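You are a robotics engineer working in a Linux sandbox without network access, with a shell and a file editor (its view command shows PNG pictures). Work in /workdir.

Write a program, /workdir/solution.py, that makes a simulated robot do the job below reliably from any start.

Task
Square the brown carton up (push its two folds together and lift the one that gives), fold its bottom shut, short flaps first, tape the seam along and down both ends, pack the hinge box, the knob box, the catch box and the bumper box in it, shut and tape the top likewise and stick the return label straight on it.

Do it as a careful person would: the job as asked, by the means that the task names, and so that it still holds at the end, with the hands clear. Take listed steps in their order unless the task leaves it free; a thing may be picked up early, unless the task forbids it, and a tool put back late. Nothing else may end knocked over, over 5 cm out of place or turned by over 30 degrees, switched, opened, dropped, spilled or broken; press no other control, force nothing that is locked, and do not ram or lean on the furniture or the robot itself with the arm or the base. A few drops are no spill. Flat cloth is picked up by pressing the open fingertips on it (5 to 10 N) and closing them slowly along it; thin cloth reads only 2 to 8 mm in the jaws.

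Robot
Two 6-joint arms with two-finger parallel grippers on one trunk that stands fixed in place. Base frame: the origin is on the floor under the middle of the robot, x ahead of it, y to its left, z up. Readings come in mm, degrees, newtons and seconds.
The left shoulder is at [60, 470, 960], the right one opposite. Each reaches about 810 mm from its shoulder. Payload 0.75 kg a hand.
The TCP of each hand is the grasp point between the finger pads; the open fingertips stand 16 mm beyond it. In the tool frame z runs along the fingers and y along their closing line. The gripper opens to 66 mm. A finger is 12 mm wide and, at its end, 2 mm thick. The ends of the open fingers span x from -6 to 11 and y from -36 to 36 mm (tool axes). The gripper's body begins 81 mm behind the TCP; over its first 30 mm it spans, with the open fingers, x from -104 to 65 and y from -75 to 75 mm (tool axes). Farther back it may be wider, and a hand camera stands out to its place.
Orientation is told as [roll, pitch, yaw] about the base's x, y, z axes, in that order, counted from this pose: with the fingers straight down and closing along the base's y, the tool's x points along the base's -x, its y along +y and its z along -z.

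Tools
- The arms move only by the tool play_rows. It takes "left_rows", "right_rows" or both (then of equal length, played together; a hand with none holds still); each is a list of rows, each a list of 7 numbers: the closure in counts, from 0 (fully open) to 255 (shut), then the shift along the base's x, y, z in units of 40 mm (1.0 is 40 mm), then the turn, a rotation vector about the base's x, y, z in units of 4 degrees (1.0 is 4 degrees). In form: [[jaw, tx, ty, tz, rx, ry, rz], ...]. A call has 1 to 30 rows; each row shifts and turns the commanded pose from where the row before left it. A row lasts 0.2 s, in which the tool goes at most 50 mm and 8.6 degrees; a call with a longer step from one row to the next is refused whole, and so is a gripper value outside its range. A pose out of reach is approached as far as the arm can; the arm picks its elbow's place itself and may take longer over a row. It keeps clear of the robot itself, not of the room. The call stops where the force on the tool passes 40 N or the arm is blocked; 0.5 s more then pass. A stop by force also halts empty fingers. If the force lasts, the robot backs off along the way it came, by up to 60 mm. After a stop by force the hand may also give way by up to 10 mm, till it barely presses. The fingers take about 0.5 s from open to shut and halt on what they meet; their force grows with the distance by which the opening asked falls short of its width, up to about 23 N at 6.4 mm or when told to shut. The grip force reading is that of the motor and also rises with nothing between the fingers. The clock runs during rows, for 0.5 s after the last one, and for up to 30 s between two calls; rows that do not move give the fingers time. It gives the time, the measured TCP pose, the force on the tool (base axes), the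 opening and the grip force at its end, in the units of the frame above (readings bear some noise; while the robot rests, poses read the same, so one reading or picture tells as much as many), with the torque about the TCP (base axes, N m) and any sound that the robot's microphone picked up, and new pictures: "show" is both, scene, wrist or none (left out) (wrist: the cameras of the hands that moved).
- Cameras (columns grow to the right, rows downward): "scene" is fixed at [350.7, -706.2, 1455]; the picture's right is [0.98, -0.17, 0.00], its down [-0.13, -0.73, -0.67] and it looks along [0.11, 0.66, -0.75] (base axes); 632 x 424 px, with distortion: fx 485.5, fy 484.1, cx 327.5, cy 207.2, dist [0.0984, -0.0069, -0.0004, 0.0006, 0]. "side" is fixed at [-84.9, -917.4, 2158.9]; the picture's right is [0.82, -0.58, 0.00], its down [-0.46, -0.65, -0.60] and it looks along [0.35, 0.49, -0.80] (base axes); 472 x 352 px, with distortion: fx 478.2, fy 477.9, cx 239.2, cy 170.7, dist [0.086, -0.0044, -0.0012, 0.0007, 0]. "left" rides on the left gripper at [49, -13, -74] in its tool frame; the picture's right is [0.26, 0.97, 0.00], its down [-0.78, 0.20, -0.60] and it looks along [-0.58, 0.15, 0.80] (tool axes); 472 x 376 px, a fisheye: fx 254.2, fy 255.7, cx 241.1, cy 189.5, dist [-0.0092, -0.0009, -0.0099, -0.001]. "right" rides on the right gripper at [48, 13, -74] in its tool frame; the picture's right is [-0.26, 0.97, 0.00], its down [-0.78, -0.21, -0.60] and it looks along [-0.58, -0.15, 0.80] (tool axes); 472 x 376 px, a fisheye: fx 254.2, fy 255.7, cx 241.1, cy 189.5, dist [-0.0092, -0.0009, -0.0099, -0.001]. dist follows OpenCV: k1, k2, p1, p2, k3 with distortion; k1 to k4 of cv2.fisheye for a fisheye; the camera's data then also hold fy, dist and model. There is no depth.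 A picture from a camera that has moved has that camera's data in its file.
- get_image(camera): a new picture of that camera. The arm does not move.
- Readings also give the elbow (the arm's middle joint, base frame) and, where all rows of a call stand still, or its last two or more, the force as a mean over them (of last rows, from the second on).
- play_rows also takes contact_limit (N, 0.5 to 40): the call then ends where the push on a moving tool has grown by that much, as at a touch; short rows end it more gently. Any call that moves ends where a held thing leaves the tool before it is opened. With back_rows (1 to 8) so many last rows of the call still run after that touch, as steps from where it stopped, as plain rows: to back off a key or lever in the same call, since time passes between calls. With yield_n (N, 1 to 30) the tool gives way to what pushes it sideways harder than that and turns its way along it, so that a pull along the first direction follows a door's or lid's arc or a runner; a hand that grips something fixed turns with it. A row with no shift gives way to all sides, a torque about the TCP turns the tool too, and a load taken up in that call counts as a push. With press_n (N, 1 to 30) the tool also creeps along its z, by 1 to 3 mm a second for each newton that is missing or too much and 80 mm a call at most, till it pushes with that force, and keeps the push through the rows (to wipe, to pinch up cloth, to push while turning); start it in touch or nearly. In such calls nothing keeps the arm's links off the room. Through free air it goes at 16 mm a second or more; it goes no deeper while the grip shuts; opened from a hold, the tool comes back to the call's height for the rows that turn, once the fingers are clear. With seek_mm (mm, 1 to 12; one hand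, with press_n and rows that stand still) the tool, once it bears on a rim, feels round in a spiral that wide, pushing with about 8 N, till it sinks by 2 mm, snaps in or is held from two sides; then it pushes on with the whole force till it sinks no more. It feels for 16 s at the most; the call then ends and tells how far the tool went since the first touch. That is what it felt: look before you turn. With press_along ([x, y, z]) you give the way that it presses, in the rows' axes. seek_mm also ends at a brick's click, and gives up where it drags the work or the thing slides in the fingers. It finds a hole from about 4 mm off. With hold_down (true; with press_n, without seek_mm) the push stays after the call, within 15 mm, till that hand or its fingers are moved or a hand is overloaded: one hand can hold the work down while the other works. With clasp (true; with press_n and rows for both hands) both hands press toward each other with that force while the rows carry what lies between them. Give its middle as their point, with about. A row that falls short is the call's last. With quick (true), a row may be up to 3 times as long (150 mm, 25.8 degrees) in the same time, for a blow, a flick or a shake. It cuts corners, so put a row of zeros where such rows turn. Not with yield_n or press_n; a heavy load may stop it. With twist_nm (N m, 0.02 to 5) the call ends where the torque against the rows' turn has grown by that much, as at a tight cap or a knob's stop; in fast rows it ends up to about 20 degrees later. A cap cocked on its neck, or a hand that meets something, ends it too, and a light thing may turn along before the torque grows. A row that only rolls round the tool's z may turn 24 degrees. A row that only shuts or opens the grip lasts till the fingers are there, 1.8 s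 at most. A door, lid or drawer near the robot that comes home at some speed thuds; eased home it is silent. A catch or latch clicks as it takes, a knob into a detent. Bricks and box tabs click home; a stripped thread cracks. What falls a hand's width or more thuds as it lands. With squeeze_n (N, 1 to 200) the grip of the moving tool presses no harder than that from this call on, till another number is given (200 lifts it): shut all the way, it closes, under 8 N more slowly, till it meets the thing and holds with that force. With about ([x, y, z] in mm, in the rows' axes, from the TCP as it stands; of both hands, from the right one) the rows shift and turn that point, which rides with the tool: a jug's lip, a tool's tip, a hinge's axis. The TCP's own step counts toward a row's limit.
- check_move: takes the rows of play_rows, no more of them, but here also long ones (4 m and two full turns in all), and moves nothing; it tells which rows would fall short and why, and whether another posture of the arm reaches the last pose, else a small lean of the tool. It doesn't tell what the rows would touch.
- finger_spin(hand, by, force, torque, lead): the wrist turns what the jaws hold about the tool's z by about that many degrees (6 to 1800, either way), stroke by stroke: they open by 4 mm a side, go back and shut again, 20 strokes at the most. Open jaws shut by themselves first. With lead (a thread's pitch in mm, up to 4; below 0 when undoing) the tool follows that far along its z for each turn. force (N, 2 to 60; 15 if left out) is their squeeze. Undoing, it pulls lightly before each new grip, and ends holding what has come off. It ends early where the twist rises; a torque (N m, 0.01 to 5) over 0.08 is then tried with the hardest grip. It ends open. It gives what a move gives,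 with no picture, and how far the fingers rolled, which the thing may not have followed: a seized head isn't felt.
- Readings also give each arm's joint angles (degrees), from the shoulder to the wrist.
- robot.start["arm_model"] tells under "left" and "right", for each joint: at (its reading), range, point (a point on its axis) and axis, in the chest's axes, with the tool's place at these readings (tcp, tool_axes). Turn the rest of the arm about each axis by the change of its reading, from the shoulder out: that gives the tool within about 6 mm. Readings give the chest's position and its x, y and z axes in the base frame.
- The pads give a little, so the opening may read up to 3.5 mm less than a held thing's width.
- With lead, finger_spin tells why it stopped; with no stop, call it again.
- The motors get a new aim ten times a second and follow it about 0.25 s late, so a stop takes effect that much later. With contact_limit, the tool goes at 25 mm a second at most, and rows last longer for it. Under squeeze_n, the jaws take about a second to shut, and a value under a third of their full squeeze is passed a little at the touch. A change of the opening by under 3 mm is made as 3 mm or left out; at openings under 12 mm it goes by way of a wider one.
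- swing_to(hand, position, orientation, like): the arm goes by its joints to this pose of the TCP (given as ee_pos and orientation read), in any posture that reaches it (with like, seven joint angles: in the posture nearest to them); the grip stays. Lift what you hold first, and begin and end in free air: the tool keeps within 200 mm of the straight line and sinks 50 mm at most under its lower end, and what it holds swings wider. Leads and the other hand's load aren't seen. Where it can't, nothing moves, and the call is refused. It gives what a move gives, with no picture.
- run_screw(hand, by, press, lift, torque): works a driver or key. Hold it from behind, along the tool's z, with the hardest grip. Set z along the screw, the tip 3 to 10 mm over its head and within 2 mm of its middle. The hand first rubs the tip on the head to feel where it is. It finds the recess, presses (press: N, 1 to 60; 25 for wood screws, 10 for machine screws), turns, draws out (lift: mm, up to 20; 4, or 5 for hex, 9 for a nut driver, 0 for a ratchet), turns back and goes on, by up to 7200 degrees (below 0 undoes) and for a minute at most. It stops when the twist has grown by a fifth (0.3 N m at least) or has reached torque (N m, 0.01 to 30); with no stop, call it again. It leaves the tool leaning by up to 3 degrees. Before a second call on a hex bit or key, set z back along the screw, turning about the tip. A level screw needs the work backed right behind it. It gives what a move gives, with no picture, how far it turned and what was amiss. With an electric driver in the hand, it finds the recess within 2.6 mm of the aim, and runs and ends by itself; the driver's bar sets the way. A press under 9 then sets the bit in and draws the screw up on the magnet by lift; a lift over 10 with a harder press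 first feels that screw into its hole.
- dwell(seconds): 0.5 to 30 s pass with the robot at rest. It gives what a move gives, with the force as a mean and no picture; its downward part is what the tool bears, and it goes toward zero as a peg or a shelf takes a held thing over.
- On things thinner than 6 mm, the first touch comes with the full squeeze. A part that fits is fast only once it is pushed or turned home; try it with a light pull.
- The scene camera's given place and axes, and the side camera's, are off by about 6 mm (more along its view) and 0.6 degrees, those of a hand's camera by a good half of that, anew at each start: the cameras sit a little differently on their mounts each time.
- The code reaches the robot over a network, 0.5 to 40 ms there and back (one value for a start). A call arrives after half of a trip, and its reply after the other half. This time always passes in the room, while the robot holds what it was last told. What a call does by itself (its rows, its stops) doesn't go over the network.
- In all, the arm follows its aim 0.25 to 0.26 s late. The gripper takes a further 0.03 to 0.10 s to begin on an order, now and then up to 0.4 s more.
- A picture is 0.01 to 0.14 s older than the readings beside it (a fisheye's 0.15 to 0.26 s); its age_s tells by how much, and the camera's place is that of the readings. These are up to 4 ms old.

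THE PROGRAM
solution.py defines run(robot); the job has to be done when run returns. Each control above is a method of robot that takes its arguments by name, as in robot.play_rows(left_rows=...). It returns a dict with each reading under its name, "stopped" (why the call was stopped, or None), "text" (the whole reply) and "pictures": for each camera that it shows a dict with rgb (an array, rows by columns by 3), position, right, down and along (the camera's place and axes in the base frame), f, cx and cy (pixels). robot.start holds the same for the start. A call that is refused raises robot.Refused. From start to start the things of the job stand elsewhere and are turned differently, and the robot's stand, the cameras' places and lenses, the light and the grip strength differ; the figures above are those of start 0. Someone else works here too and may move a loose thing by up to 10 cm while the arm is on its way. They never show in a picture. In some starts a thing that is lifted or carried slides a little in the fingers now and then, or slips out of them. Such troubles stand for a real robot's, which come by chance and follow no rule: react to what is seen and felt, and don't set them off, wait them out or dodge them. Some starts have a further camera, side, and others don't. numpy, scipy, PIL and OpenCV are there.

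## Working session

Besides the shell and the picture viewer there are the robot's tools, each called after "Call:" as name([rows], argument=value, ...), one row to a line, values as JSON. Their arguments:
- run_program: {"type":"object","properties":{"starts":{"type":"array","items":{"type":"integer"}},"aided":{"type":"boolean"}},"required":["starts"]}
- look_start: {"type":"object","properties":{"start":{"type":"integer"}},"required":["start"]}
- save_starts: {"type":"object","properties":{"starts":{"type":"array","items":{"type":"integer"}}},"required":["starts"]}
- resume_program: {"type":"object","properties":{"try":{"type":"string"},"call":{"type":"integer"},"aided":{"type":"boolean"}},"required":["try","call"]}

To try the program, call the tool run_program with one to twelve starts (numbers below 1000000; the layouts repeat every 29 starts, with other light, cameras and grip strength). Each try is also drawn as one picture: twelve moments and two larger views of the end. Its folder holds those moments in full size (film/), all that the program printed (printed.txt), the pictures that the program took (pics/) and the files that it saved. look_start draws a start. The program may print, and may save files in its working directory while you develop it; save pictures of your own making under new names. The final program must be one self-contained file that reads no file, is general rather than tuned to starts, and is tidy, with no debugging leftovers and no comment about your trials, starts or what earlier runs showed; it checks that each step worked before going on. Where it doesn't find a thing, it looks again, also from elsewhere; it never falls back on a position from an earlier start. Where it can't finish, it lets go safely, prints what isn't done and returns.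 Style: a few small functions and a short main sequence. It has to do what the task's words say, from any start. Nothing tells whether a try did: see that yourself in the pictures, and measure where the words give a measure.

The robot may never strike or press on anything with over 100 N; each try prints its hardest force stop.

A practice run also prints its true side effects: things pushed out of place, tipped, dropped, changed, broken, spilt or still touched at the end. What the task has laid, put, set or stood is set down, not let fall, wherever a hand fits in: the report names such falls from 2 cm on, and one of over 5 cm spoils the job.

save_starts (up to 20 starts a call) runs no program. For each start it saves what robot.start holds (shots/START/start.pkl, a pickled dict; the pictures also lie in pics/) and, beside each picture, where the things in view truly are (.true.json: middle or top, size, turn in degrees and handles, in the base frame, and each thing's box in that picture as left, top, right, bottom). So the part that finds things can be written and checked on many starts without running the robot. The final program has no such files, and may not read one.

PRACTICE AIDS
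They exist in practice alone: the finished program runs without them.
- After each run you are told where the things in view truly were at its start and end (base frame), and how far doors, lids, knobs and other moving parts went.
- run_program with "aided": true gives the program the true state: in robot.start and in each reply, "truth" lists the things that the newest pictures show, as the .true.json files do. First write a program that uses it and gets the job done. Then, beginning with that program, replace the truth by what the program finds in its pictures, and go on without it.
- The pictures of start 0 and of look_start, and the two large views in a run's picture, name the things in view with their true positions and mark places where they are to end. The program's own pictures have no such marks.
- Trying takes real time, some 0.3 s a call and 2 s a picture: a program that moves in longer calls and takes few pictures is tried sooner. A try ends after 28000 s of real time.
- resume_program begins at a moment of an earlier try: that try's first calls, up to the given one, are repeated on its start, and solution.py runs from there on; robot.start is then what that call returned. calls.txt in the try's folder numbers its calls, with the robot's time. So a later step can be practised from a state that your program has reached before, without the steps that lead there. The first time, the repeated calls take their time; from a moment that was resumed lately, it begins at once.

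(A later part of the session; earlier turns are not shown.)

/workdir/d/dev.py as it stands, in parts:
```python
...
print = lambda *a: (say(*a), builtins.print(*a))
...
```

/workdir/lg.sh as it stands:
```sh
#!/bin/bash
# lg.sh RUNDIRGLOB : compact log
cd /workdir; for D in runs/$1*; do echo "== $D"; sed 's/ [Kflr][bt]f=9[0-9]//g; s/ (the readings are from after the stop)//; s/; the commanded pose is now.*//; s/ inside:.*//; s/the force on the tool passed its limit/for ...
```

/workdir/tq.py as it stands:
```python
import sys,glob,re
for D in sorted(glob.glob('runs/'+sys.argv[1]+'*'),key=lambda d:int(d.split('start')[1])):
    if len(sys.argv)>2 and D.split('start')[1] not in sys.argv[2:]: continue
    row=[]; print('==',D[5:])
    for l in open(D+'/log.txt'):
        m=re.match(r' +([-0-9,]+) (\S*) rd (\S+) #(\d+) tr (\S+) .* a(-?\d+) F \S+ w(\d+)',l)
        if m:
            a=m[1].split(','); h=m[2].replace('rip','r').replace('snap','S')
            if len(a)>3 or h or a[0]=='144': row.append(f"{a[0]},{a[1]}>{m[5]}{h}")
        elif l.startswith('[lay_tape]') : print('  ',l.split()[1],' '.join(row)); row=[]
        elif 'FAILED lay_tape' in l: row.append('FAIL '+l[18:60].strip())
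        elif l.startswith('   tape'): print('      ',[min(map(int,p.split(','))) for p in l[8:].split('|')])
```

```bash
cd /workdir; W=190 ./lg.sh 117_start35 | grep -v 'held \|!! hands' | sed -n '/fold_long/,$p' | head -120
```

```text
[fold_long_flaps] #117 t=233  Kbf=5 fbf=53 ftf=2 lw=87 carton:309,-162,866 y-47 t90
   stiff l 0 -3,58,228 9,8,3  Kbf=21 lw=87 carton:334,-122,866 y-48 t90
   stiff l 2 -4,53,227 -5,6,0  Kbf=26 lw=87 carton:334,-122,866 y-48 t90
[fold_long_flaps] #143 t=284  Kbf=53 fbf=53 lw=87 carton:335,-122,866 y-49 t90
[take_gun] #158 t=314  Kbf=53 fbf=53 lw=87 carton:335,-122,866 y-49 t90
   -145,-50,-12  rd -144,5,-41 #170 tr -138,18,-41 p-13 s3 y-0 h 177,-38,163 g 241,-36,1 a48 F 4,-4,-4 w22
   -145,-50,-12  rd -143,0,-56 #172 tr -137,12,-56 p-13 s3 y-2 h 178,-38,162 g 241,-37,1 a48 F -5,4,-1 w22
   -145,-50,-12  rd -145,0,-48 #174 tr -139,10,-48 p-13 s3 y-2 h 179,-37,161 g 241,-37,1 a48 F 5,-4,-7 w22
   -126,-38,-12,6,0,-3 rip rd -84,-1,-16 #176 tr -127,2,-39 p-9 s1 y-2 h 187,16,158 g 243,-38,1 a50 F 2,-6,-7 w26
   -126,-24,-12,8,0,-3 rip rd -76,-1,2 #178 tr -127,-1,-25 p-8 s0 y-3 h 189,25,155 g 243,-37,1 a51 F 2,-5,-8 w27
   -126,-17,-12,8,0,-3  rd -74,-1,8 #180 tr -126,-2,-19 p-8 s0 y-3 h 189,26,154 g 243,-37,0 a51 F 2,-6,-10 w27
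   -126,26,-5  rd -128,-1,28 #182 tr -127,8,20 p-5 s3 y-2 h 185,-33,164 g 247,-36,-2 a48 F -2,2,-6 w22
   -105,23,2  rd -107,-3,24 #185 tr -101,11,23 p1 s3 y-0 h 183,-32,167 g 247,-36,-1 a48 F -5,8,-0 w22
   -105,14,5,0,9 rip rd -112,-3,14 #187 tr -102,8,14 p4 s2 y-1 h 184,-35,165 g 247,-36,-2 a48 F -4,5,8 w22
   -66,14,6,0,9 rip rd -75,-4,15 #189 tr -65,6,13 p5 s2 y-1 h 185,-36,165 g 248,-35,-2 a48 F -2,5,5 w22
   90,14,10,0,9 ripriprip rd 88,-2,16 #193 tr 96,3,13 p8 s2 y-1 h 184,-35,166 g 248,-35,0 a48 F -1,-4,2 w22
   144,0,50  rd 140,-2,8 #195 tr 146,0,-1 p48 s1 y-3 h 185,-37,164 g 248,-32,4 a49 F -5,-4,-6 w22
   138,-10,73  rd 135,-3,-2 #198 tr 132,-8,-3 p73 s0 y-2 h 183,-39,166 g 249,-32,6 a49 F -6,-5,-4 w22
   138,-10,73  rd 137,-1,-9 #200 tr 133,-6,-9 p73 s-0 y-1 h 184,-39,167 g 249,-31,6 a49 F -5,-4,-3 w22
   126,-22,73,-7,0,4 rip rd 111,-1,-0 #202 tr 127,-20,-45 p67 s8 y8 h 184,-86,149 g 250,-32,5 a53 F 6,0,-2 w26
   126,-49,73,-7,1,4  rd 111,-2,-32 #204 tr 128,-21,-76 p67 s7 y7 h 184,-86,148 g 249,-32,5 a53 F 2,-3,-2 w26
   142,-44,73  rd 141,1,-37 #206 tr 160,-18,-80 p63 s8 y7 h 183,-86,149 g 249,-33,5 a53 F -6,-5,-4 w26
[lay_tape] #206 t=372  lw=87 carton:335,-122,866 y-49 t90
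  #207 leave_carton:4 {'heard': 'snap'}
[put_gun] #215 t=401  lw=87 carton:335,-122,866 y-49 t90
   tape 77,81,84,84,84,84,83,83,80,76,64 | 91,89,88,91 | 31,29,33,2
Trying again: the tape is not seen all along the seam and down both ends.
   tape 78,82,83,85,87,84,86,85,83,77,68 | 92,89,90,89 | 30,30,27,4
[take_gun] #245 t=447  lw=87 carton:335,-122,866 y-49 t90
   -145,-50,-12  rd -146,1,-41 #257 tr -135,9,-41 p-12 s3 y0 h 175,-37,167 g 242,-37,-0 a46 F 4,-5,-6 w22
   -145,-50,-12  rd -147,3,-49 #259 tr -135,12,-49 p-13 s3 y0 h 174,-39,168 g 242,-37,-1 a46 F -4,4,-1 w22
   -126,-38,-12,6,0,2 rip rd -82,9,-21 #261 tr -123,6,-46 p-7 s2 y-2 h 186,19,162 g 245,-37,-0 a49 F 2,-5,-8 w26
   -126,-24,-12,8,0,2 rip rd -74,9,-4 #263 tr -124,2,-31 p-7 s1 y-3 h 187,29,159 g 245,-36,-0 a49 F 1,-6,-7 w28
   -126,-11,-12,8,0,2  rd -72,8,11 #265 tr -123,1,-18 p-7 s1 y-4 h 188,30,158 g 244,-37,-0 a50 F 2,-7,-9 w28
   -126,26,-5 rip rd -125,3,23 #267 tr -118,10,14 p-5 s4 y-1 h 181,-33,172 g 249,-36,-4 a45 F -2,3,-7 w22
   -105,23,2  rd -104,0,19 #270 tr -90,14,17 p1 s4 y1 h 179,-33,175 g 250,-36,-3 a45 F -5,9,0 w22
   -105,14,5,0,9 rip rd -109,2,15 #272 tr -92,11,14 p4 s3 y-0 h 182,-37,170 g 249,-36,-3 a46 F -4,4,10 w22
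   -66,14,6,0,9 rip rd -79,2,15 #274 tr -64,10,14 p6 s3 y-1 h 182,-35,170 g 249,-35,-3 a46 F -2,3,8 w22
   90,14,10,0,9 ripriprip rd 85,8,15 #278 tr 94,11,13 p9 s2 y-2 h 184,-32,168 g 249,-35,-1 a47 F -2,-4,6 w22
   144,0,50  rd 144,1,2 #280 tr 155,4,-8 p47 s1 y-2 h 184,-38,168 g 250,-32,3 a48 F -5,-6,-6 w22
   138,-10,73  rd 139,3,-6 #283 tr 140,-0,-7 p73 s0 y-1 h 183,-40,170 g 251,-31,4 a48 F -5,-5,-4 w22
   138,-10,73  rd 137,1,-9 #285 tr 138,-3,-11 p74 s-0 y-1 h 183,-40,170 g 251,-31,5 a48 F 1,1,-3 w22
   126,-22,73,-7,0,4 rip rd 109,-0,-0 #287 tr 127,-17,-41 p68 s7 y8 h 184,-81,153 g 251,-31,4 a52 F 5,-0,-2 w26
   126,-49,73,-7,1,4  rd 108,-1,-30 #289 tr 128,-18,-71 p67 s7 y8 h 184,-83,152 g 250,-32,3 a52 F 5,-1,-1 w26
   142,-44,73  rd 140,0,-39 #291 tr 162,-17,-79 p64 s7 y7 h 184,-83,152 g 251,-31,5 a53 F -5,-4,-3 w26
[lay_tape] #291 t=505  lw=87 carton:335,-122,866 y-49 t90
  #292 leave_carton:4 {'heard': 'snap'}
[put_gun] #300 t=534  lw=87 carton:335,-122,866 y-49 t90
   tape 76,81,84,85,85,84,85,82,80,76,66 | 90,91,88,87 | 29,33,31,8
Trying again: the tape is not seen all along the seam and down both ends.
   tape 79,81,84,85,85,86,86,84,82,80,70 | 89,90,88,89 | 30,29,26,3
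[take_gun] #330 t=580  lw=87 carton:335,-122,866 y-49 t90
   -145,-50,-12  rd -145,0,-46 #342 tr -136,9,-46 p-13 s2 y1 h 171,-38,170 g 242,-36,0 a45 F -8,8,-2 w22
   -145,-50,-12  rd -144,-0,-50 #344 tr -135,6,-50 p-13 s2 y-0 h 173,-38,168 g 242,-37,1 a46 F -8,8,-1 w22
   -126,-38,-12,6,0,-8  rd -80,-3,-19 #346 tr -125,-8,-44 p-7 s1 y-3 h 184,21,162 g 243,-37,0 a48 F 1,-5,-8 w27
   -126,-38,-12,8,0,-8  rd -70,-2,-14 #348 tr -126,-12,-48 p-6 s-0 y-4 h 189,35,161 g 248,-36,-1 a49 F 1,-6,-8 w29
   -126,-38,-12,10,0,-8  rd -55,-1,-7 #350 tr -124,-5,-53 p-7 s-0 y-6 h 196,49,159 g 255,-34,-6 a49 F 0,-6,-7 w31
  FAILED lay_tape the tape does not stick
[lay_tape] #350 t=609  lw=87 carton:336,-132,866 y-46 t90
[put_gun] #359 t=637  lw=87 carton:336,-132,866 y-46 t90
Trying again: the tape does not stick.
   tape 77,78,81,84,85,86,85,85,82,79,68 | 90,92,91,90 | 28,29,27,10
[take_gun] #384 t=680  lw=87 carton:336,-132,866 y-46 t90
   -145,-50,-12  rd -144,2,-41 #396 tr -136,7,-42 p-13 s2 y0 h 175,-38,166 g 242,-37,-0 a46 F 3,-4,-6 w22
   -145,-50,-12  rd -145,4,-47 #398 tr -138,8,-48 p-12 s3 y-0 h 175,-38,166 g 241,-37,-1 a46 F -2,3,-1 w22
   -126,-38,-12,6,0,-3 rip rd -82,1,-22 #400 tr -125,-5,-46 p-8 s0 y-2 h 186,18,161 g 244,-37,-1 a49 F 0,-5,-7 w26
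   -126,-24,-12,8,0,-3  rd -74,1,-4 #402 tr -127,-9,-32 p-7 s-0 y-4 h 187,28,157 g 243,-37,-1 a50 F -1,-5,-7 w28
   -126,-10,-12,8,0,-3  rd -71,2,11 #404 tr -125,-9,-17 p-7 s-0 y-4 h 188,30,156 g 243,-37,-1 a50 F 1,-6,-8 w28
   -126,26,-5  rd -127,0,21 #406 tr -124,11,11 p-5 s4 y0 h 176,-33,176 g 248,-37,-4 a44 F -1,3,-6 w22
   -105,23,2  rd -105,-1,17 #409 tr -96,4,15 p1 s2 y-1 h 177,-34,176 g 249,-36,-4 a44 F -5,8,1 w22
   -105,23,2  rd -105,-1,26 #411 tr -96,7,25 p1 s3 y1 h 175,-34,176 g 248,-36,-4 a44 F 1,-2,-8 w22
  #412 roll:2 {'heard': 'snap, rip'}
   -105,14,5,0,9 snaprip rd -110,1,15 #413 tr -98,4,13 p4 s1 y-0 h 178,-37,173 g 248,-36,-4 a45 F -4,6,9 w22
  FAILED lay_tape the tape broke
[lay_tape] #413 t=712  lw=87 carton:336,-132,866 y-46 t90
  #414 leave_carton:4 {'heard': 'snap'}
[put_gun] #423 t=741  lw=87 carton:336,-132,866 y-46 t90
Gave up because the tape broke. Not done: shut and tape the bottom, turn it over, pack the boxes, shut and tape the top, stick the label on.
```

```bash
cd /workdir; ls runs/117_start35/pics | awk -F_ '$1>=215 && $1<=240' | grep png | tr '\n' ' '; W=190 ./lg.sh 117_start34 | grep -v 'held \|!! hands' | grep -n 'tape \|Trying\|lay_tape\|126,-22\|126,-49\|142,-44\|138,-10\|REACH\|FAILED\|take_label\|STOP'; python3 tq.py 117
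```

```text
216_right.png 218_right.png 223_right.png 225_right.png 226_right.png 228_right.png 230_right.png 232_right.png 234_right.png 237_right.png 35:   138,-10,73  rd 138,2,-6 #218 tr 140,-8,-6 p73 s0 y-0 h 192,-36,160 g 250,-33,-9 a48 F -6,-5,-5 w22
36:   126,-22,73,-7,0,4 rip rd 90,-2,14 #220 tr 92,-11,13 p80 s-2 y3 h 192,-38,161 g 251,-32,-9 a48 F 0,1,-1 w22
37:   126,-49,73,-7,1,4 rip rd 86,-2,5 #222 tr 86,-12,14 p85 s-4 y3 h 193,-28,161 g 251,-33,-9 a48 F 2,1,2 w22
38:   142,-44,73 rip rd 142,2,-34 #224 tr 143,-7,-34 p74 s-0 y-1 h 192,-36,162 g 251,-33,-9 a48 F -7,-5,-3 w22
39:[lay_tape] #224 t=424  lw=88 carton:310,-132,866 y-49 t90
42:   tape 47,44,41,42,50,63,68,75,81,86,83 | 85,83,82,85 | 26,1,-1,-2
43:Trying again: the tape is not seen all along the seam and down both ends.
44:   tape 48,44,40,45,49,60,68,75,79,85,83 | 90,87,88,88 | 25,1,1,-2
57:   138,-10,73  rd 138,-2,-7 #301 tr 140,-9,-6 p73 s0 y0 h 199,-35,153 g 251,-32,-8 a51 F -7,-5,-4 w22
58:   126,-22,73,-7,0,4 rip rd 87,-4,14 #303 tr 90,-9,12 p80 s-2 y3 h 197,-38,155 g 251,-33,-8 a50 F 1,1,-2 w22
59:   126,-49,73,-7,1,4 rip rd 85,-2,4 #305 tr 87,-10,13 p86 s-4 y3 h 200,-28,153 g 251,-33,-8 a51 F 1,0,2 w22
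60:   142,-44,73 rip rd 141,-0,-35 #307 tr 144,-7,-36 p74 s0 y-0 h 198,-37,153 g 251,-33,-8 a50 F -6,-5,-3 w22
61:[lay_tape] #307 t=560  lw=88 carton:310,-132,866 y-49 t90
64:   tape 47,45,41,44,51,59,72,76,80,82,81 | 90,88,87,87 | 24,2,-0,1
65:Trying again: the tape is not seen all along the seam and down both ends.
66:   tape 47,43,41,44,52,59,67,75,79,82,84 | 88,88,89,85 | 20,2,0,1
82:   138,-10,73  rd 139,-1,-9 #391 tr 146,-8,-6 p73 s-0 y-1 h 186,-35,167 g 250,-32,-9 a46 F -8,-5,-4 w22
83:   126,-22,73,-7,0,4 rip rd 89,-1,12 #393 tr 96,-10,13 p81 s-2 y3 h 188,-36,167 g 251,-32,-9 a46 F 1,1,-1 w22
84:   126,-49,73,-7,1,4  rd 86,-2,4 #395 tr 91,-10,13 p86 s-4 y3 h 188,-28,167 g 251,-33,-9 a46 F 2,1,2 w22
85:   142,-44,73  rd 141,-1,-37 #397 tr 149,-9,-38 p74 s0 y-1 h 186,-38,167 g 251,-32,-10 a46 F -9,-6,-3 w22
86:[lay_tape] #397 t=704  lw=88 carton:319,-145,866 y-48 t90
89:   tape 50,47,44,47,56,66,72,77,79,82,86 | 89,88,88,86 | 24,3,-1,2
90:Trying again: the tape is not seen all along the seam and down both ends.
91:   tape 46,44,45,48,58,69,75,78,82,81,79 | 85,88,88,84 | 23,1,-1,-3
105:   138,-10,73  rd 134,-3,-5 #489 tr 135,-11,-4 p73 s0 y-1 h 187,-35,165 g 249,-32,-9 a46 F -7,-5,-3 w22
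106:   138,-10,73  rd 138,-1,-10 #491 tr 139,-8,-9 p73 s0 y-1 h 187,-36,165 g 249,-33,-9 a46 F -7,-6,-4 w22
107:   126,-22,73,-7,0,4 rip rd 116,-1,1 #493 tr 125,-6,-19 p73 s-1 y-2 h 182,-58,164 g 250,-32,-9 a46 F 8,-0,-1 w23
108:   126,-49,73,-7,1,4 rip rd 115,-1,-29 #495 tr 125,-6,-49 p73 s-1 y-2 h 181,-57,165 g 249,-32,-9 a45 F 6,-1,-1 w23
109:   142,-44,73  rd 140,-0,-37 #497 tr 152,-4,-57 p69 s0 y-3 h 181,-58,165 g 249,-32,-10 a45 F -7,-5,-3 w23
110:[lay_tape] #497 t=863  lw=88 carton:320,-128,866 y-49 t90
113:   tape 48,43,43,51,58,63,74,80,79,83,82 | 87,88,86,87 | 24,26,26,28
163:   138,-10,73  rd 136,3,-5 #797 tr 139,-1,-3 p73 s0 y2 h 187,-35,166 g 250,-33,-10 a46 F -7,-5,-2 w22
164:   138,-10,73  rd 136,-0,-7 #799 tr 140,-2,-8 p74 s-0 y2 h 187,-37,167 g 251,-33,-9 a46 F -7,-5,-3 w22
165:   126,-22,73,-7,0,4 rip rd 116,-0,0 #801 tr 126,-5,-16 p74 s-1 y2 h 185,-53,163 g 250,-32,-9 a46 F 1,-5,-1 w22
166:   126,-49,73,-7,1,4 rip rd 114,1,-28 #803 tr 125,-3,-47 p73 s-1 y2 h 185,-56,163 g 251,-32,-9 a46 F 4,-2,-2 w23
167:   142,-44,73  rd 141,-1,-38 #805 tr 154,-2,-56 p70 s0 y1 h 183,-56,165 g 250,-32,-10 a46 F -5,-4,-3 w23
168:[lay_tape] #805 t=1425  lw=88 carton:439,-29,792 y-51 t90
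171:   tape 47,46,50,54,60,65,73,80,79,85,86 | 85,83,84,83 | 30,31,27,32
175:[take_label] #857 t=1510  lw=88 carton:457,-142,792 y-51 t90
177:  REACH ['lay_label:7', 'label_top:4'] [66.3, 46.1, 0.0, 73.2, -80.7, 10.9, 175.5] [14.4, -20.8, 0.0, 119.7, 3.3, 68.3, -19.8]
180:  REACH ['lay_label:12', 'label_top:4'] [66.5, 45.7, 0.0, 74.2, -79.1, 10.7, 173.9] [28.9, 21.0, 0.0, 106.4, 35.4, 40.8, -76.3]
181:  FAILED lay_label a move was stopped: out of reach
== 117_start24
   #154 -126,-38>-125,-10,-37r -126,-24>-126,-14,-23 -126,-15>-126,-13,-14 -105,14>-101,-4,13Sr FAIL the tape broke
   #232 -126,-38>-127,-7,-42r -126,-24>-126,-7,-28r -126,-9>-127,-8,-13 -105,14>-104,-4,13r -66,14>-68,-5,13r 90,14>96,-3,13rrr 144,0>147,-2,-1 126,-22>126,-5,-22r 126,-49>125,-5,-52r
       [42, 84, 20]
   #547 -126,-38>-126,2,-39rSr -126,-24>-125,0,-22r -126,-14>-126,-2,-15r -105,14>-95,14,14 -66,14>-59,14,13r 90,14>100,16,13rS FAIL the tape broke
       [-1, 80, -1]
   #628 -126,-38>-126,5,-42rSr -126,-24>-125,3,-27r -126,-11>-125,2,-16r -105,14>-99,-7,13r -66,14>-63,-7,13r 90,14>98,2,13rrr 144,0>154,0,-1 126,-22>126,-2,-22r 126,-49>126,-3,-53rSr
       [49, 81, 30]
== 117_start25
   #176 -126,-38>-124,14,-38r -126,-24>-126,11,-24r -126,-15>-125,11,-14r -105,14>-108,9,13r -66,14>-72,7,13r FAIL a move was stopped: out of reach
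       [-1, 89, -2]
   #261 -126,-38>-125,11,-35r -126,-24>-125,10,-19 -126,-21>-125,10,-15r -105,14>-105,8,14r -66,14>-71,8,14r 90,14>95,11,13rrr 144,0>148,8,1 126,-22>127,-1,-28r 126,-49>126,0,-58r
       [69, 90, 28]
   #571 -126,-38>-126,11,-41r -126,-24>-126,5,-30r -126,-9>-125,4,-15r -105,14>-108,7,13r -66,14>-106,7,13 90,14>85,15,14rr 144,0>147,18,-2S FAIL the tape broke
       [0, 87, -3]
   #641 -126,-38>-126,13,-44rSr -126,-24>-126,10,-27r -126,-10>-127,9,-19 -126,26>-139,0,15r -105,14>-125,-8,-9r -105,14>-94,2,13r -66,14>-55,-5,13r FAIL a move was stopped: out of reach
       [-2, 88, -3]
   #720 -126,-38>-125,1,-38rSr -126,-24>-126,0,-26r -126,-12>-126,-2,-16r -105,14>-106,2,13r -66,14>-84,4,14r 90,14>86,10,13rrr 144,0>146,5,-4r 126,-22>126,3,-31r 126,-49>126,3,-61rSr
       [70, 90, 35]
== 117_start26
   #189 -126,-38>-126,3,-32r -126,-24>-125,-0,-18 -126,-18>-124,-1,-13r -105,14>-105,7,13r -66,14>-65,4,13r 90,14>99,8,13rrr 144,0>150,12,7 126,-22>125,5,-27r 126,-49>126,7,-57r
       [62, 88, 19]
   #502 -126,-38>-126,6,-31r -126,-24>-126,4,-18r -126,-19>-126,4,-14 -105,14>-107,7,13r -66,14>-67,3,13r 90,14>99,10,13rrr 144,0>151,13,7 126,-22>125,8,-32r 126,-49>125,11,-58rSr
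       [65, 78, 32]
== 117_start27
== 117_start28
== 117_start29
   #185 -126,-38>-125,2,-39r -126,-24>-125,-2,-25r -126,-11>-126,-1,-12 -105,14>-101,8,13r -66,14>-65,6,13r 90,14>97,8,13rrr 144,0>152,7,-4 126,-22>127,-12,-37r 126,-49>127,-12,-69r
       [69, 87, 33]
   #474 -126,-38>-125,-4,-41rSrSr -126,-24>-125,-8,-26 -126,-11>-124,-10,-15 -105,14>-101,-2,13Sr FAIL the tape broke
   #547 -126,-38>-126,-2,-36r -126,-24>-126,-6,-22 -126,-14>-124,-4,-11 -105,14>-100,2,13r -66,14>-65,0,13r 90,14>93,7,13rrr 144,0>154,7,-3 FAIL a move was stopped: stopped in row 5 (righ
       [71, 85, -2]
   #628 -126,-38>-124,-6,-25r -126,-24>-125,-10,-10 -126,-28>-125,-12,-13 -105,14>-101,-0,13r -66,14>-62,-2,13r 90,14>100,6,13rrr 144,0>158,10,5 FAIL a move was stopped: stopped in row 3 (righ
       [68, 86, -3]
   #720 -126,-38>-126,-3,-39rSr -126,-24>-126,-3,-26r -126,-11>-126,-6,-14 -105,14>-101,-6,14r -66,14>-64,-6,13r 90,14>91,4,13rrr 144,0>152,4,-1 126,-22>128,2,-32r 126,-49>128,-0,-62rSr
== 117_start30
   #171 -126,-38>-124,4,-36r -126,-24>-126,0,-25 -126,-13>-125,1,-13r -105,14>-103,4,13r -66,14>-67,4,13r 90,14>90,6,13rrr 144,0>144,5,2 126,-22>126,8,-30r 126,-49>127,8,-60r
       [77, 90, 28]
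   #476 -126,-38>-126,7,-38rSr -126,-24>-125,6,-25 -126,-11>-126,7,-12r -105,14>-105,2,13r -66,14>-70,1,13r 90,14>88,9,13rrr 144,0>146,4,-2r 126,-22>126,6,-27r 126,-49>126,5,-56rSr
       [75, 87, 40]
== 117_start32
   #191 -126,-38>-123,1,-37r -126,-24>-123,-3,-24 -126,-14>-124,-2,-13 -105,14>-102,4,13r -66,14>-66,2,13r 90,14>92,1,13rrr 144,0>148,-1,-1 126,-22>127,-2,-37r 126,-49>126,-5,-67r
       [61, 91, 33]
   #519 -126,-38>-126,0,-41rSrSr -126,-24>-124,-3,-28r -126,-9>-125,-4,-16 -105,14>-102,-0,13r -66,14>-67,-2,13r 90,14>94,3,13rrr 144,0>152,1,-6 126,-22>127,-8,-42r 126,-49>127,-10,-74Sr
       [69, 88, 38]
== 117_start33
   #216 -126,-38>-124,0,-45r -126,-24>-126,-3,-27r -126,-12>-127,-4,-16r -105,14>-106,6,12r -66,14>-76,7,13r 90,14>91,5,13rrr 144,0>144,4,-5 126,-22>125,1,-32r 126,-49>126,0,-63r
       [40, 86, 21]
   #526 -126,-38>-127,3,-45rSr -126,-24>-126,-0,-30r -126,-8>-126,-1,-17r -105,14>-102,5,13r -66,14>-69,0,13r 90,14>90,9,13rrr 144,0>145,4,-5 126,-22>126,-0,-32r 126,-49>126,0,-63rSr
       [36, 84, 33]
== 117_start34
   #224 -126,-38>-124,1,-38r -126,-24>-126,1,-24r -126,-11>-125,1,-11r -105,14>-105,-6,13r -66,14>-70,-3,13r 90,14>91,-3,13rrr 144,0>150,-4,-0 126,-22>92,-11,13r 126,-49>86,-12,14r 142,-44>143,-7,-34r
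       [41, 82, -2]
       [40, 87, -2]
   #307 -126,-38>-124,1,-39r -126,-24>-125,-1,-26r -126,-9>-125,0,-9r -105,14>-102,-9,14r -66,14>-67,-9,13r 90,14>92,-1,13rrr 144,0>152,-6,-3 126,-22>90,-9,12r 126,-49>87,-10,13r 142,-44>144,-7,-36r
       [41, 87, 0]
       [41, 85, 0]
   #397 -126,-38>-125,-2,-38r -126,-24>-124,-6,-22 -126,-10>-127,-7,-10r -105,14>-125,-12,-4 -105,14>-100,-8,13r -66,14>-64,-8,13r 90,14>95,-2,13rrr 144,0>155,-7,-1 126,-22>96,-10,13r 126,-49>91,-10,13
       [44, 86, -1]
       [44, 84, -3]
   #497 -126,-38>-125,-9,-35r -126,-24>-126,-5,-24 -126,-11>-126,-3,-8r -105,14>-106,-6,13r -66,14>-70,-6,13r 90,14>98,-7,13rrr 144,0>144,-8,1 126,-22>125,-6,-19r 126,-49>125,-6,-49r
       [43, 86, 24]
   #805 -126,-38>-124,-7,-41r -126,-24>-126,-7,-27r -126,-8>-125,-11,-12 -105,14>-107,-10,13r -66,14>-65,-9,13r 90,14>91,-2,13rrr 144,0>148,-2,3 126,-22>126,-5,-16r 126,-49>125,-3,-47r
       [46, 83, 27]
== 117_start35
   #206 -126,-38>-127,2,-39r -126,-24>-127,-1,-25r -126,-17>-126,-2,-19 -105,14>-102,8,14r -66,14>-65,6,13r 90,14>96,3,13rrr 144,0>146,0,-1 126,-22>127,-20,-45r 126,-49>128,-21,-76
       [64, 88, 2]
       [68, 89, 4]
   #291 -126,-38>-123,6,-46r -126,-24>-124,2,-31r -126,-11>-123,1,-18 -126,26>-118,10,14r -105,14>-92,11,14r -66,14>-64,10,14r 90,14>94,11,13rrr 144,0>155,4,-8 126,-22>127,-17,-41r 126,-49>128,-18,-71
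       [66, 87, 8]
       [70, 88, 3]
   #350 -126,-38>-125,-8,-44 -126,-38>-126,-12,-48 -126,-38>-124,-5,-53 FAIL the tape does not stick
       [68, 90, 10]
   #413 -126,-38>-125,-5,-46r -126,-24>-127,-9,-32 -126,-10>-125,-9,-17 -105,14>-98,4,13Sr FAIL the tape broke
== 117_start39
   #211 -126,-38>-124,4,-34r -126,-24>-126,2,-20 -126,-16>-125,2,-11r -105,14>-102,8,13r -66,14>-63,7,13r 90,14>104,7,13rrr 144,0>147,6,4 126,-22>125,-3,-24rr 126,-49>126,-1,-56r
       [61, 88, 32]
   #517 -126,-38>-125,10,-32r -126,-24>-127,9,-16r -126,-21>-126,6,-13 -105,14>-107,4,13r -66,14>-67,3,13r 90,14>92,4,13rrr 144,0>147,6,5 126,-22>125,4,-24r 126,-49>126,2,-54rSr
       [60, 84, 37]
```

```bash
cd /workdir; W=200 ./lg.sh 117_start29 | sed -n '/#53[0-9]/,$p' | grep -v ' -145,-50\| -126,-[0-9]\|-105,' | head -70; W=200 ./lg.sh 117_start25 | grep 'REACH\|FAILED\|!! hands\|STOP'
```

```text
   -66,14,6,0,9 rip rd -74,-2,11 #533 tr -65,0,13 p6 s0 y1 h 173,-40,184 g 253,-39,-1 a43 F -3,5,6 w22
   90,14,10,0,9 ripriprip rd 85,2,12 #537 tr 93,7,13 p10 s0 y1 h 175,-39,183 g 253,-39,-2 a43 F -2,-5,4 w22
   144,0,50  rd 143,-1,4 #539 tr 154,7,-3 p48 s1 y1 h 171,-43,182 g 251,-36,-2 a43 F -7,-7,-5 w22
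   held 0.6,-0.4,-1.2,-2.9 0.93/89 257,-33,3 a43
  #541 !! hands (99, 0) slack (-7, 'r', 0)
  #541 roll:2 {'right hand out of reach, approached as far as the arm can': 'row 13 (row 13: joint 2 at its end (1 is at the shoulder); short by 3.0 mm and 1.0 degrees)'}
  REACH ['roll:2', 'steer:4'] [38.3, 49.7, 0.0, 62.7, 59.1, 53.6, -93.0] [-6.2, 70.0, 0.0, 20.5, 76.8, 94.7, -10.6]
   138,-10,73  rd 138,2,3 #542 tr 143,7,2 p70 s1 y1 h 168,-44,181 g 249,-33,-0 a43 F -11,-10,0 w22
  #543 !! hands (99, 0) slack (-7, 'r', 0)
   138,-10,73  rd 133,-3,-18 #544 tr 137,1,-18 p72 s0 y2 h 168,-45,182 g 249,-34,0 a43 F 3,4,-4 w22
  #545 !! hands (99, 0) slack (-7, 'r', 0)
  #545 roll:2 {'right hand out of reach, approached as far as the arm can': 'row 2 (row 2: joint 2 at its end (1 is at the shoulder); short by 6.0 mm and 0.0 degrees)'}
  REACH ['roll:2', 'steer:4'] [38.3, 49.7, 0.0, 62.7, 59.1, 53.6, -93.0] [-6.4, 70.1, 0.0, 21.4, 76.9, 94.6, -11.7]
   138,-10,73  rd 139,2,-2 #546 tr 145,6,-4 p70 s1 y1 h 168,-46,181 g 249,-33,-0 a43 F -14,-12,-0 w22
  #547 !! hands (99, 0) slack (-3, 'r', 2)
  #547 STOP ['roll:2', 'tack:3'] row 5 (right hand): force at 40 N; the commande
  FAILED lay_tape a move was stopped: row 5 (right hand): force at 40 N
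[lay_tape] #547 t=998  lw=88 carton:464,-24,792 y-48 t90
  #548 leave_carton:4 {'heard': 'snap'}
[put_gun] #557 t=1027  lw=88 carton:464,-24,792 y-48 t90
Trying again: a move was stopped: row 5 (right hand): force at 40 N
   tape 71,74,76,80,81,86,90,90,89,88,81 | 87,85,87,87 | -2,1,-2,-1
[take_gun] #581 t=1069  lw=88 carton:464,-24,792 y-48 t90
   held 4.0,1.6,-1.2,-1.3 0.85/80 249,-33,5 a47
   held 0.6,-1.7,-2.0,-0.0 0.77/82 250,-33,3 a45
   -126,26,-5  rd -129,4,36 #605 tr -135,10,32 p-1 s3 y2 h 169,-37,188 g 253,-40,-1 a42 F -0,2,-7 w22
   held 5.7,0.4,-0.8,2.4 0.68/41 255,-33,3 a44
   -66,14,6,0,9 rip rd -72,-1,11 #614 tr -62,-2,13 p7 s0 y1 h 172,-41,184 g 252,-39,-2 a43 F -2,7,6 w22
   90,14,10,0,9 ripriprip rd 91,2,12 #618 tr 100,6,13 p10 s0 y2 h 174,-41,183 g 253,-38,-3 a43 F -2,-5,0 w22
   144,0,50  rd 146,3,12 #620 tr 158,10,5 p50 s1 y1 h 170,-44,181 g 249,-36,-2 a43 F -8,-7,-5 w22
   held 0.7,-0.7,-1.4,-3.0 0.91/89 256,-33,3 a43
  #622 !! hands (99, 0) slack (-8, 'r', 0)
  #622 roll:2 {'right hand out of reach, approached as far as the arm can': 'row 10 (row 10: joint 2 at its end (1 is at the shoulder); short by 5.0 mm and 1.0 degrees)'}
  REACH ['roll:2', 'steer:4'] [38.6, 49.1, 0.0, 63.6, 58.9, 52.6, -91.8] [-5.9, 69.7, 0.0, 17.7, 74.9, 94.9, -8.9]
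   138,-10,73  rd 142,4,4 #623 tr 145,9,5 p68 s1 y1 h 167,-44,183 g 249,-34,-2 a42 F -7,-7,-2 w22
  #624 !! hands (99, 0) slack (-8, 'r', 0)
   138,-10,73  rd 127,-8,-40 #625 tr 135,4,-48 p70 s-4 y-2 h 160,-53,187 g 249,-33,-1 a40 F 26,23,-15 w23
  #626 !! hands (99, 0) slack (-8, 'r', 0)
  #626 roll:2 {'right hand out of reach, approached as far as the arm can': 'row 2 (row 2: joint 2 at its end (1 is at the shoulder); short by 10.0 mm and 0.0 degrees)'}
  REACH ['roll:2', 'steer:4'] [38.6, 49.1, 0.0, 63.6, 58.9, 52.6, -91.8] [-6.0, 69.7, 0.0, 16.6, 75.1, 95.0, -8.7]
   138,-10,73  rd 144,5,7 #627 tr 154,21,-3 p64 s0 y-3 h 158,-57,188 g 250,-33,-2 a39 F -9,-6,1 w23
  #628 !! hands (99, 0) slack (-10, 'r', 2)
  #628 STOP ['roll:2', 'tack:3'] row 3 (right hand): force at 40 N; the commande
  #628 roll:2 {'heard': 'snap, rip'}
  FAILED lay_tape a move was stopped: row 3 (right hand): force at 40 N
[lay_tape] #628 t=1126  lw=88 carton:464,-24,792 y-48 t90
  #629 STOP ['leave_carton:4', 'tape:17'] row 4 (right hand): force at 40 N; the commande
  #630 STOP ['hang_gun:4', 'put_gun:7'] row 4 (right hand): force at 40 N; the commande
  FAILED put_gun a move was stopped: row 4 (right hand): force at 40 N
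[put_gun] #630 t=1129  lw=88 carton:458,-18,792 y-50 t90
Trying again: a move was stopped: row 4 (right hand): force at 40 N
  #632 !! hands (99, 0) slack (0, 'r', 0)
  #633 !! hands (99, 0) slack (-1, 'r', 0)
  #634 !! hands (99, 0) slack (-1, 'r', 0)
  #635 !! hands (99, 0) slack (-1, 'r', 0)
  #636 !! hands (99, 0) slack (-2, 'r', 0)
  #637 !! hands (99, 0) slack (-2, 'r', 0)
  #638 park:3 {'heard': 'snap'}
   tape 68,71,77,77,81,84,90,90,91,91,77 | 86,86,88,86 | -3,-1,2,1
  #651_60 gun  None err False 0.54/31 
[take_gun] #674 t=1228  lw=88 carton:458,-18,792 y-50 t90
   held -2.0,0.2,-0.1,-0.4 0.84/65 243,-33,3 a48
   held -0.2,-0.3,-0.7,-0.1 0.88/76 243,-33,3 a47
  #689 roll:2 {'heard': 'rip, snap, rip'}
   -126,26,-5  rd -124,-1,22 #696 tr -127,16,16 p-3 s5 y3 h 165,-36,185 g 248,-40,-3 a41 F -1,2,-6 w22
   held 7.3,-1.8,-5.0,1.3 0.66/33 250,-33,1 a42
   -66,14,6,0,9 rip rd -72,-1,11 #703 tr -64,-6,13 p6 s-1 y2 h 168,-41,182 g 248,-39,-4 a42 F -3,6,9 w22
   90,14,10,0,9 ripriprip rd 86,3,12 #707 tr 91,4,13 p10 s0 y2 h 168,-38,183 g 248,-39,-6 a41 F -3,-4,4 w22
   144,0,50  rd 144,-0,4 #709 tr 152,4,-1 p49 s1 y2 h 165,-42,181 g 246,-36,-5 a41 F -7,-7,-5 w22
   held 1.5,-1.3,-0.3,-2.2 0.96/91 252,-33,-0 a42
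  #81 STOP ['square:24', 'square_up:6'] row 5 (right hand): force at 46 N; the commande
  #127 !! hands (6, 6) slack (11, 'r', 8)
  #129 !! hands (10, 0) slack (12, 'r', 0)
  #176 !! hands (90, 0) slack (-4, 'l', 1)
  REACH ['lay_tape:18', 'tape:15'] [40.8, 63.7, 0.0, 17.3, 43.8, 73.7, -62.3] [60.7, 8.2, 0.0, 67.6, -12.6, 57.0, 21.2]
  FAILED lay_tape a move was stopped: out of reach
  #178 !! hands (99, 0) slack (-12, 'l', 0)
  REACH ['leave_carton:5', 'tape:17'] [40.8, 64.8, 0.0, 13.6, 43.6, 75.5, -60.6] [81.5, -11.8, 0.0, 87.0, -31.7, 67.7, 38.5]
  #243 !! hands (88, 0) slack (-3, 'l', 1)
  REACH ['lay_tape:18', 'tape:15'] [39.3, 64.7, 0.0, 15.3, 44.8, 76.1, -63.4] [60.4, 4.0, 0.0, 75.5, -14.7, 49.4, 24.1]
  #263 !! hands (99, 0) slack (-7, 'l', 0)
  REACH ['leave_carton:5', 'tape:17'] [39.5, 67.6, 0.0, 13.2, 44.6, 76.5, -64.0] [20.9, -16.2, 0.0, 94.9, 21.5, 52.7, -27.9]
  #515 !! hands (99, 0) slack (-3, 'r', 2)
  #516 !! hands (55, 6) slack (-3, 'r', 0)
  #517 !! hands (89, 0) slack (-2, 'r', 0)
  #519 !! hands (18, 3) slack (-1, 'r', 3)
  #521 !! hands (11, 0) slack (0, 'r', 0)
  FAILED lay_tape the tape broke
  #641 !! hands (90, 0) slack (-5, 'l', 1)
  REACH ['lay_tape:18', 'tape:15'] [47.8, 69.4, 0.0, 18.7, 37.5, 61.6, -52.4] [59.2, 1.5, 0.0, 93.7, -19.4, 32.8, 29.3]
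  FAILED lay_tape a move was stopped: out of reach
  #643 !! hands (99, 0) slack (-7, 'l', 0)
  REACH ['withdraw:11', 'persist:12'] [47.8, 69.5, 0.0, 11.5, 35.3, 67.8, -47.5] [-28.0, 18.8, 0.0, 99.9, 10.3, 55.0, -68.0]
```

```bash
cd /workdir; cat tq.py fl.py; ls runs/117_start35/pics | grep png | tail -75 | tr '\n' ' '
```

```text
import sys,glob,re
for D in sorted(glob.glob('runs/'+sys.argv[1]+'*'),key=lambda d:int(d.split('start')[1])):
    if len(sys.argv)>2 and D.split('start')[1] not in sys.argv[2:]: continue
    row=[]; print('==',D[5:])
    for l in open(D+'/log.txt'):
        m=re.match(r' +([-0-9,]+) (\S*) rd (\S+) #(\d+) tr (\S+) .* a(-?\d+) F \S+ w(\d+)',l)
        if m:
            a=m[1].split(','); h=m[2].replace('rip','r').replace('snap','S')
            if len(a)>3 or h or a[0]=='144': row.append(f"{a[0]},{a[1]}>{m[5]}{h}")
        elif l.startswith('[lay_tape]') : print('  ',l.split()[1],' '.join(row)); row=[]
        elif 'FAILED lay_tape' in l: row.append('FAIL '+l[18:60].strip())
        elif l.startswith('   tape'): print('      ',[min(map(int,p.split(','))) for p in l[8:].split('|')])
import json,sys,numpy as np
from vis import *
from scipy.spatial.transform import Rotation as Rot
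r,a,b=sys.argv[1],int(sys.argv[2]),int(sys.argv[3]); F=None;K={}
for l in open(f'runs/{r}/truth.jsonl'):
    d=json.loads(l); T={t['name'].replace('brown carton ',''):t for t in d['truth'] or []}; K.update(T)
    if d['call']<a-12 or d['call']>b: continue
    G=None
    if 'left wall' in T and 'right wall' in T:
        p,q=vec(*T['left wall']['centre']),vec(*T['right wall']['centre']); G=Frame(*((p+q)/2)[:2],bearing(q-p))
    elif 'inside' in T: G=Frame(*T['inside']['top'][:2],T['inside']['yaw'])
    if d['call']<a or F is None: F=G or F; continue
    if 'left_ee_pos' not in d or d['fn']=='get_image': continue
    s=f"{d['call']} {d['where'][0][-14:]} "
    for i,h in enumerate(('left','right')):
        R=Rot.from_euler('xyz',d[h+'_orientation'],degrees=True).as_matrix()@tool(0,0); p,R=nudged(h,vec(*d[h+'_ee_pos']),R,vec(*d['cal'][i]))
        s+=f"{h[0]}: {np.round(F.of(p+16*R[:,2])).astype(int)} F{np.round(F.of(F.c+vec(*d[h+'_contact_force']))).astype(int)} "
    if G: s+=f"dF {np.round(F.of(G.c)[:2]).astype(int)} {G.yaw-F.yaw:.0f} "
    s+=' '.join(''.join(w[0] for w in n.replace('back','K').split())+f"={t['now']:.0f}" for n,t in T.items() if 'flap' in n and 2<abs(t['now'])<86 or n[:5] in('front','back ') and 'flap' in n and abs(t['now'])>2)
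    print(s)
264_left.png 265_right.png 266_scene.png 267_side.png 270_right.png 279_right.png 281_left.png 282_scene.png 283_side.png 288_right.png 290_right.png 292_right.png 294_right.png 296_right.png 298_right.png 301_right.png 302_right.png 304_right.png 306_right.png 308_right.png 312_right.png 314_right.png 315_right.png 317_right.png 320_right.png 322_right.png 324_right.png 326_right.png 338_left.png 339_right.png 340_scene.png 341_side.png 348_left.png 349_right.png 350_scene.png 351_side.png 353_left.png 354_right.png 355_scene.png 356_side.png 359_right.png 367_right.png 369_left.png 370_scene.png 371_side.png 376_right.png 378_right.png 380_right.png 382_right.png 384_right.png 386_right.png 404_left.png 405_right.png 406_scene.png 407_side.png 409_left.png 410_right.png 411_scene.png 412_side.png 415_right.png 423_right.png 425_left.png 426_scene.png 427_side.png 432_right.png 434_right.png 436_right.png 438_right.png 440_right.png 442_right.png 444_right.png 445_right.png 447_right.png 449_right.png 451_right.png 
```

```bash
cd /workdir; python3 - <<'E'
import cv2,numpy as np
ims=[]
for f in ['runs/117_start35/pics/249_right.png','runs/117_start35/pics/265_right.png','runs/117_start35/pics/339_right.png','runs/117_start35/pics/340_scene.png']:
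    im=cv2.imread(f)
    if im is None: print(f); continue
    if 'right' in f: im=cv2.rotate(im,cv2.ROTATE_180)
    ims.append(cv2.resize(im,(int(im.shape[1]*700/im.shape[0]),700),interpolation=cv2.INTER_CUBIC))
cv2.imwrite('v/a.png',np.hstack(ims[-3:]))
E
ls runs/117_start35/pics | grep png | awk -F_ '$1>=237 && $1<=266' | tr '\n' ' '
```

```text
runs/117_start35/pics/249_right.png
237_right.png 249_left.png 250_right.png 251_scene.png 252_side.png 259_left.png 260_right.png 261_scene.png 262_side.png 264_left.png 265_right.png 266_scene.png [ WARN:0@0.009] global loadsave.cpp:275 findDecoder imread_('runs/117_start35/pics/249_right.png'): can't open/read file: check file path/integrity
```

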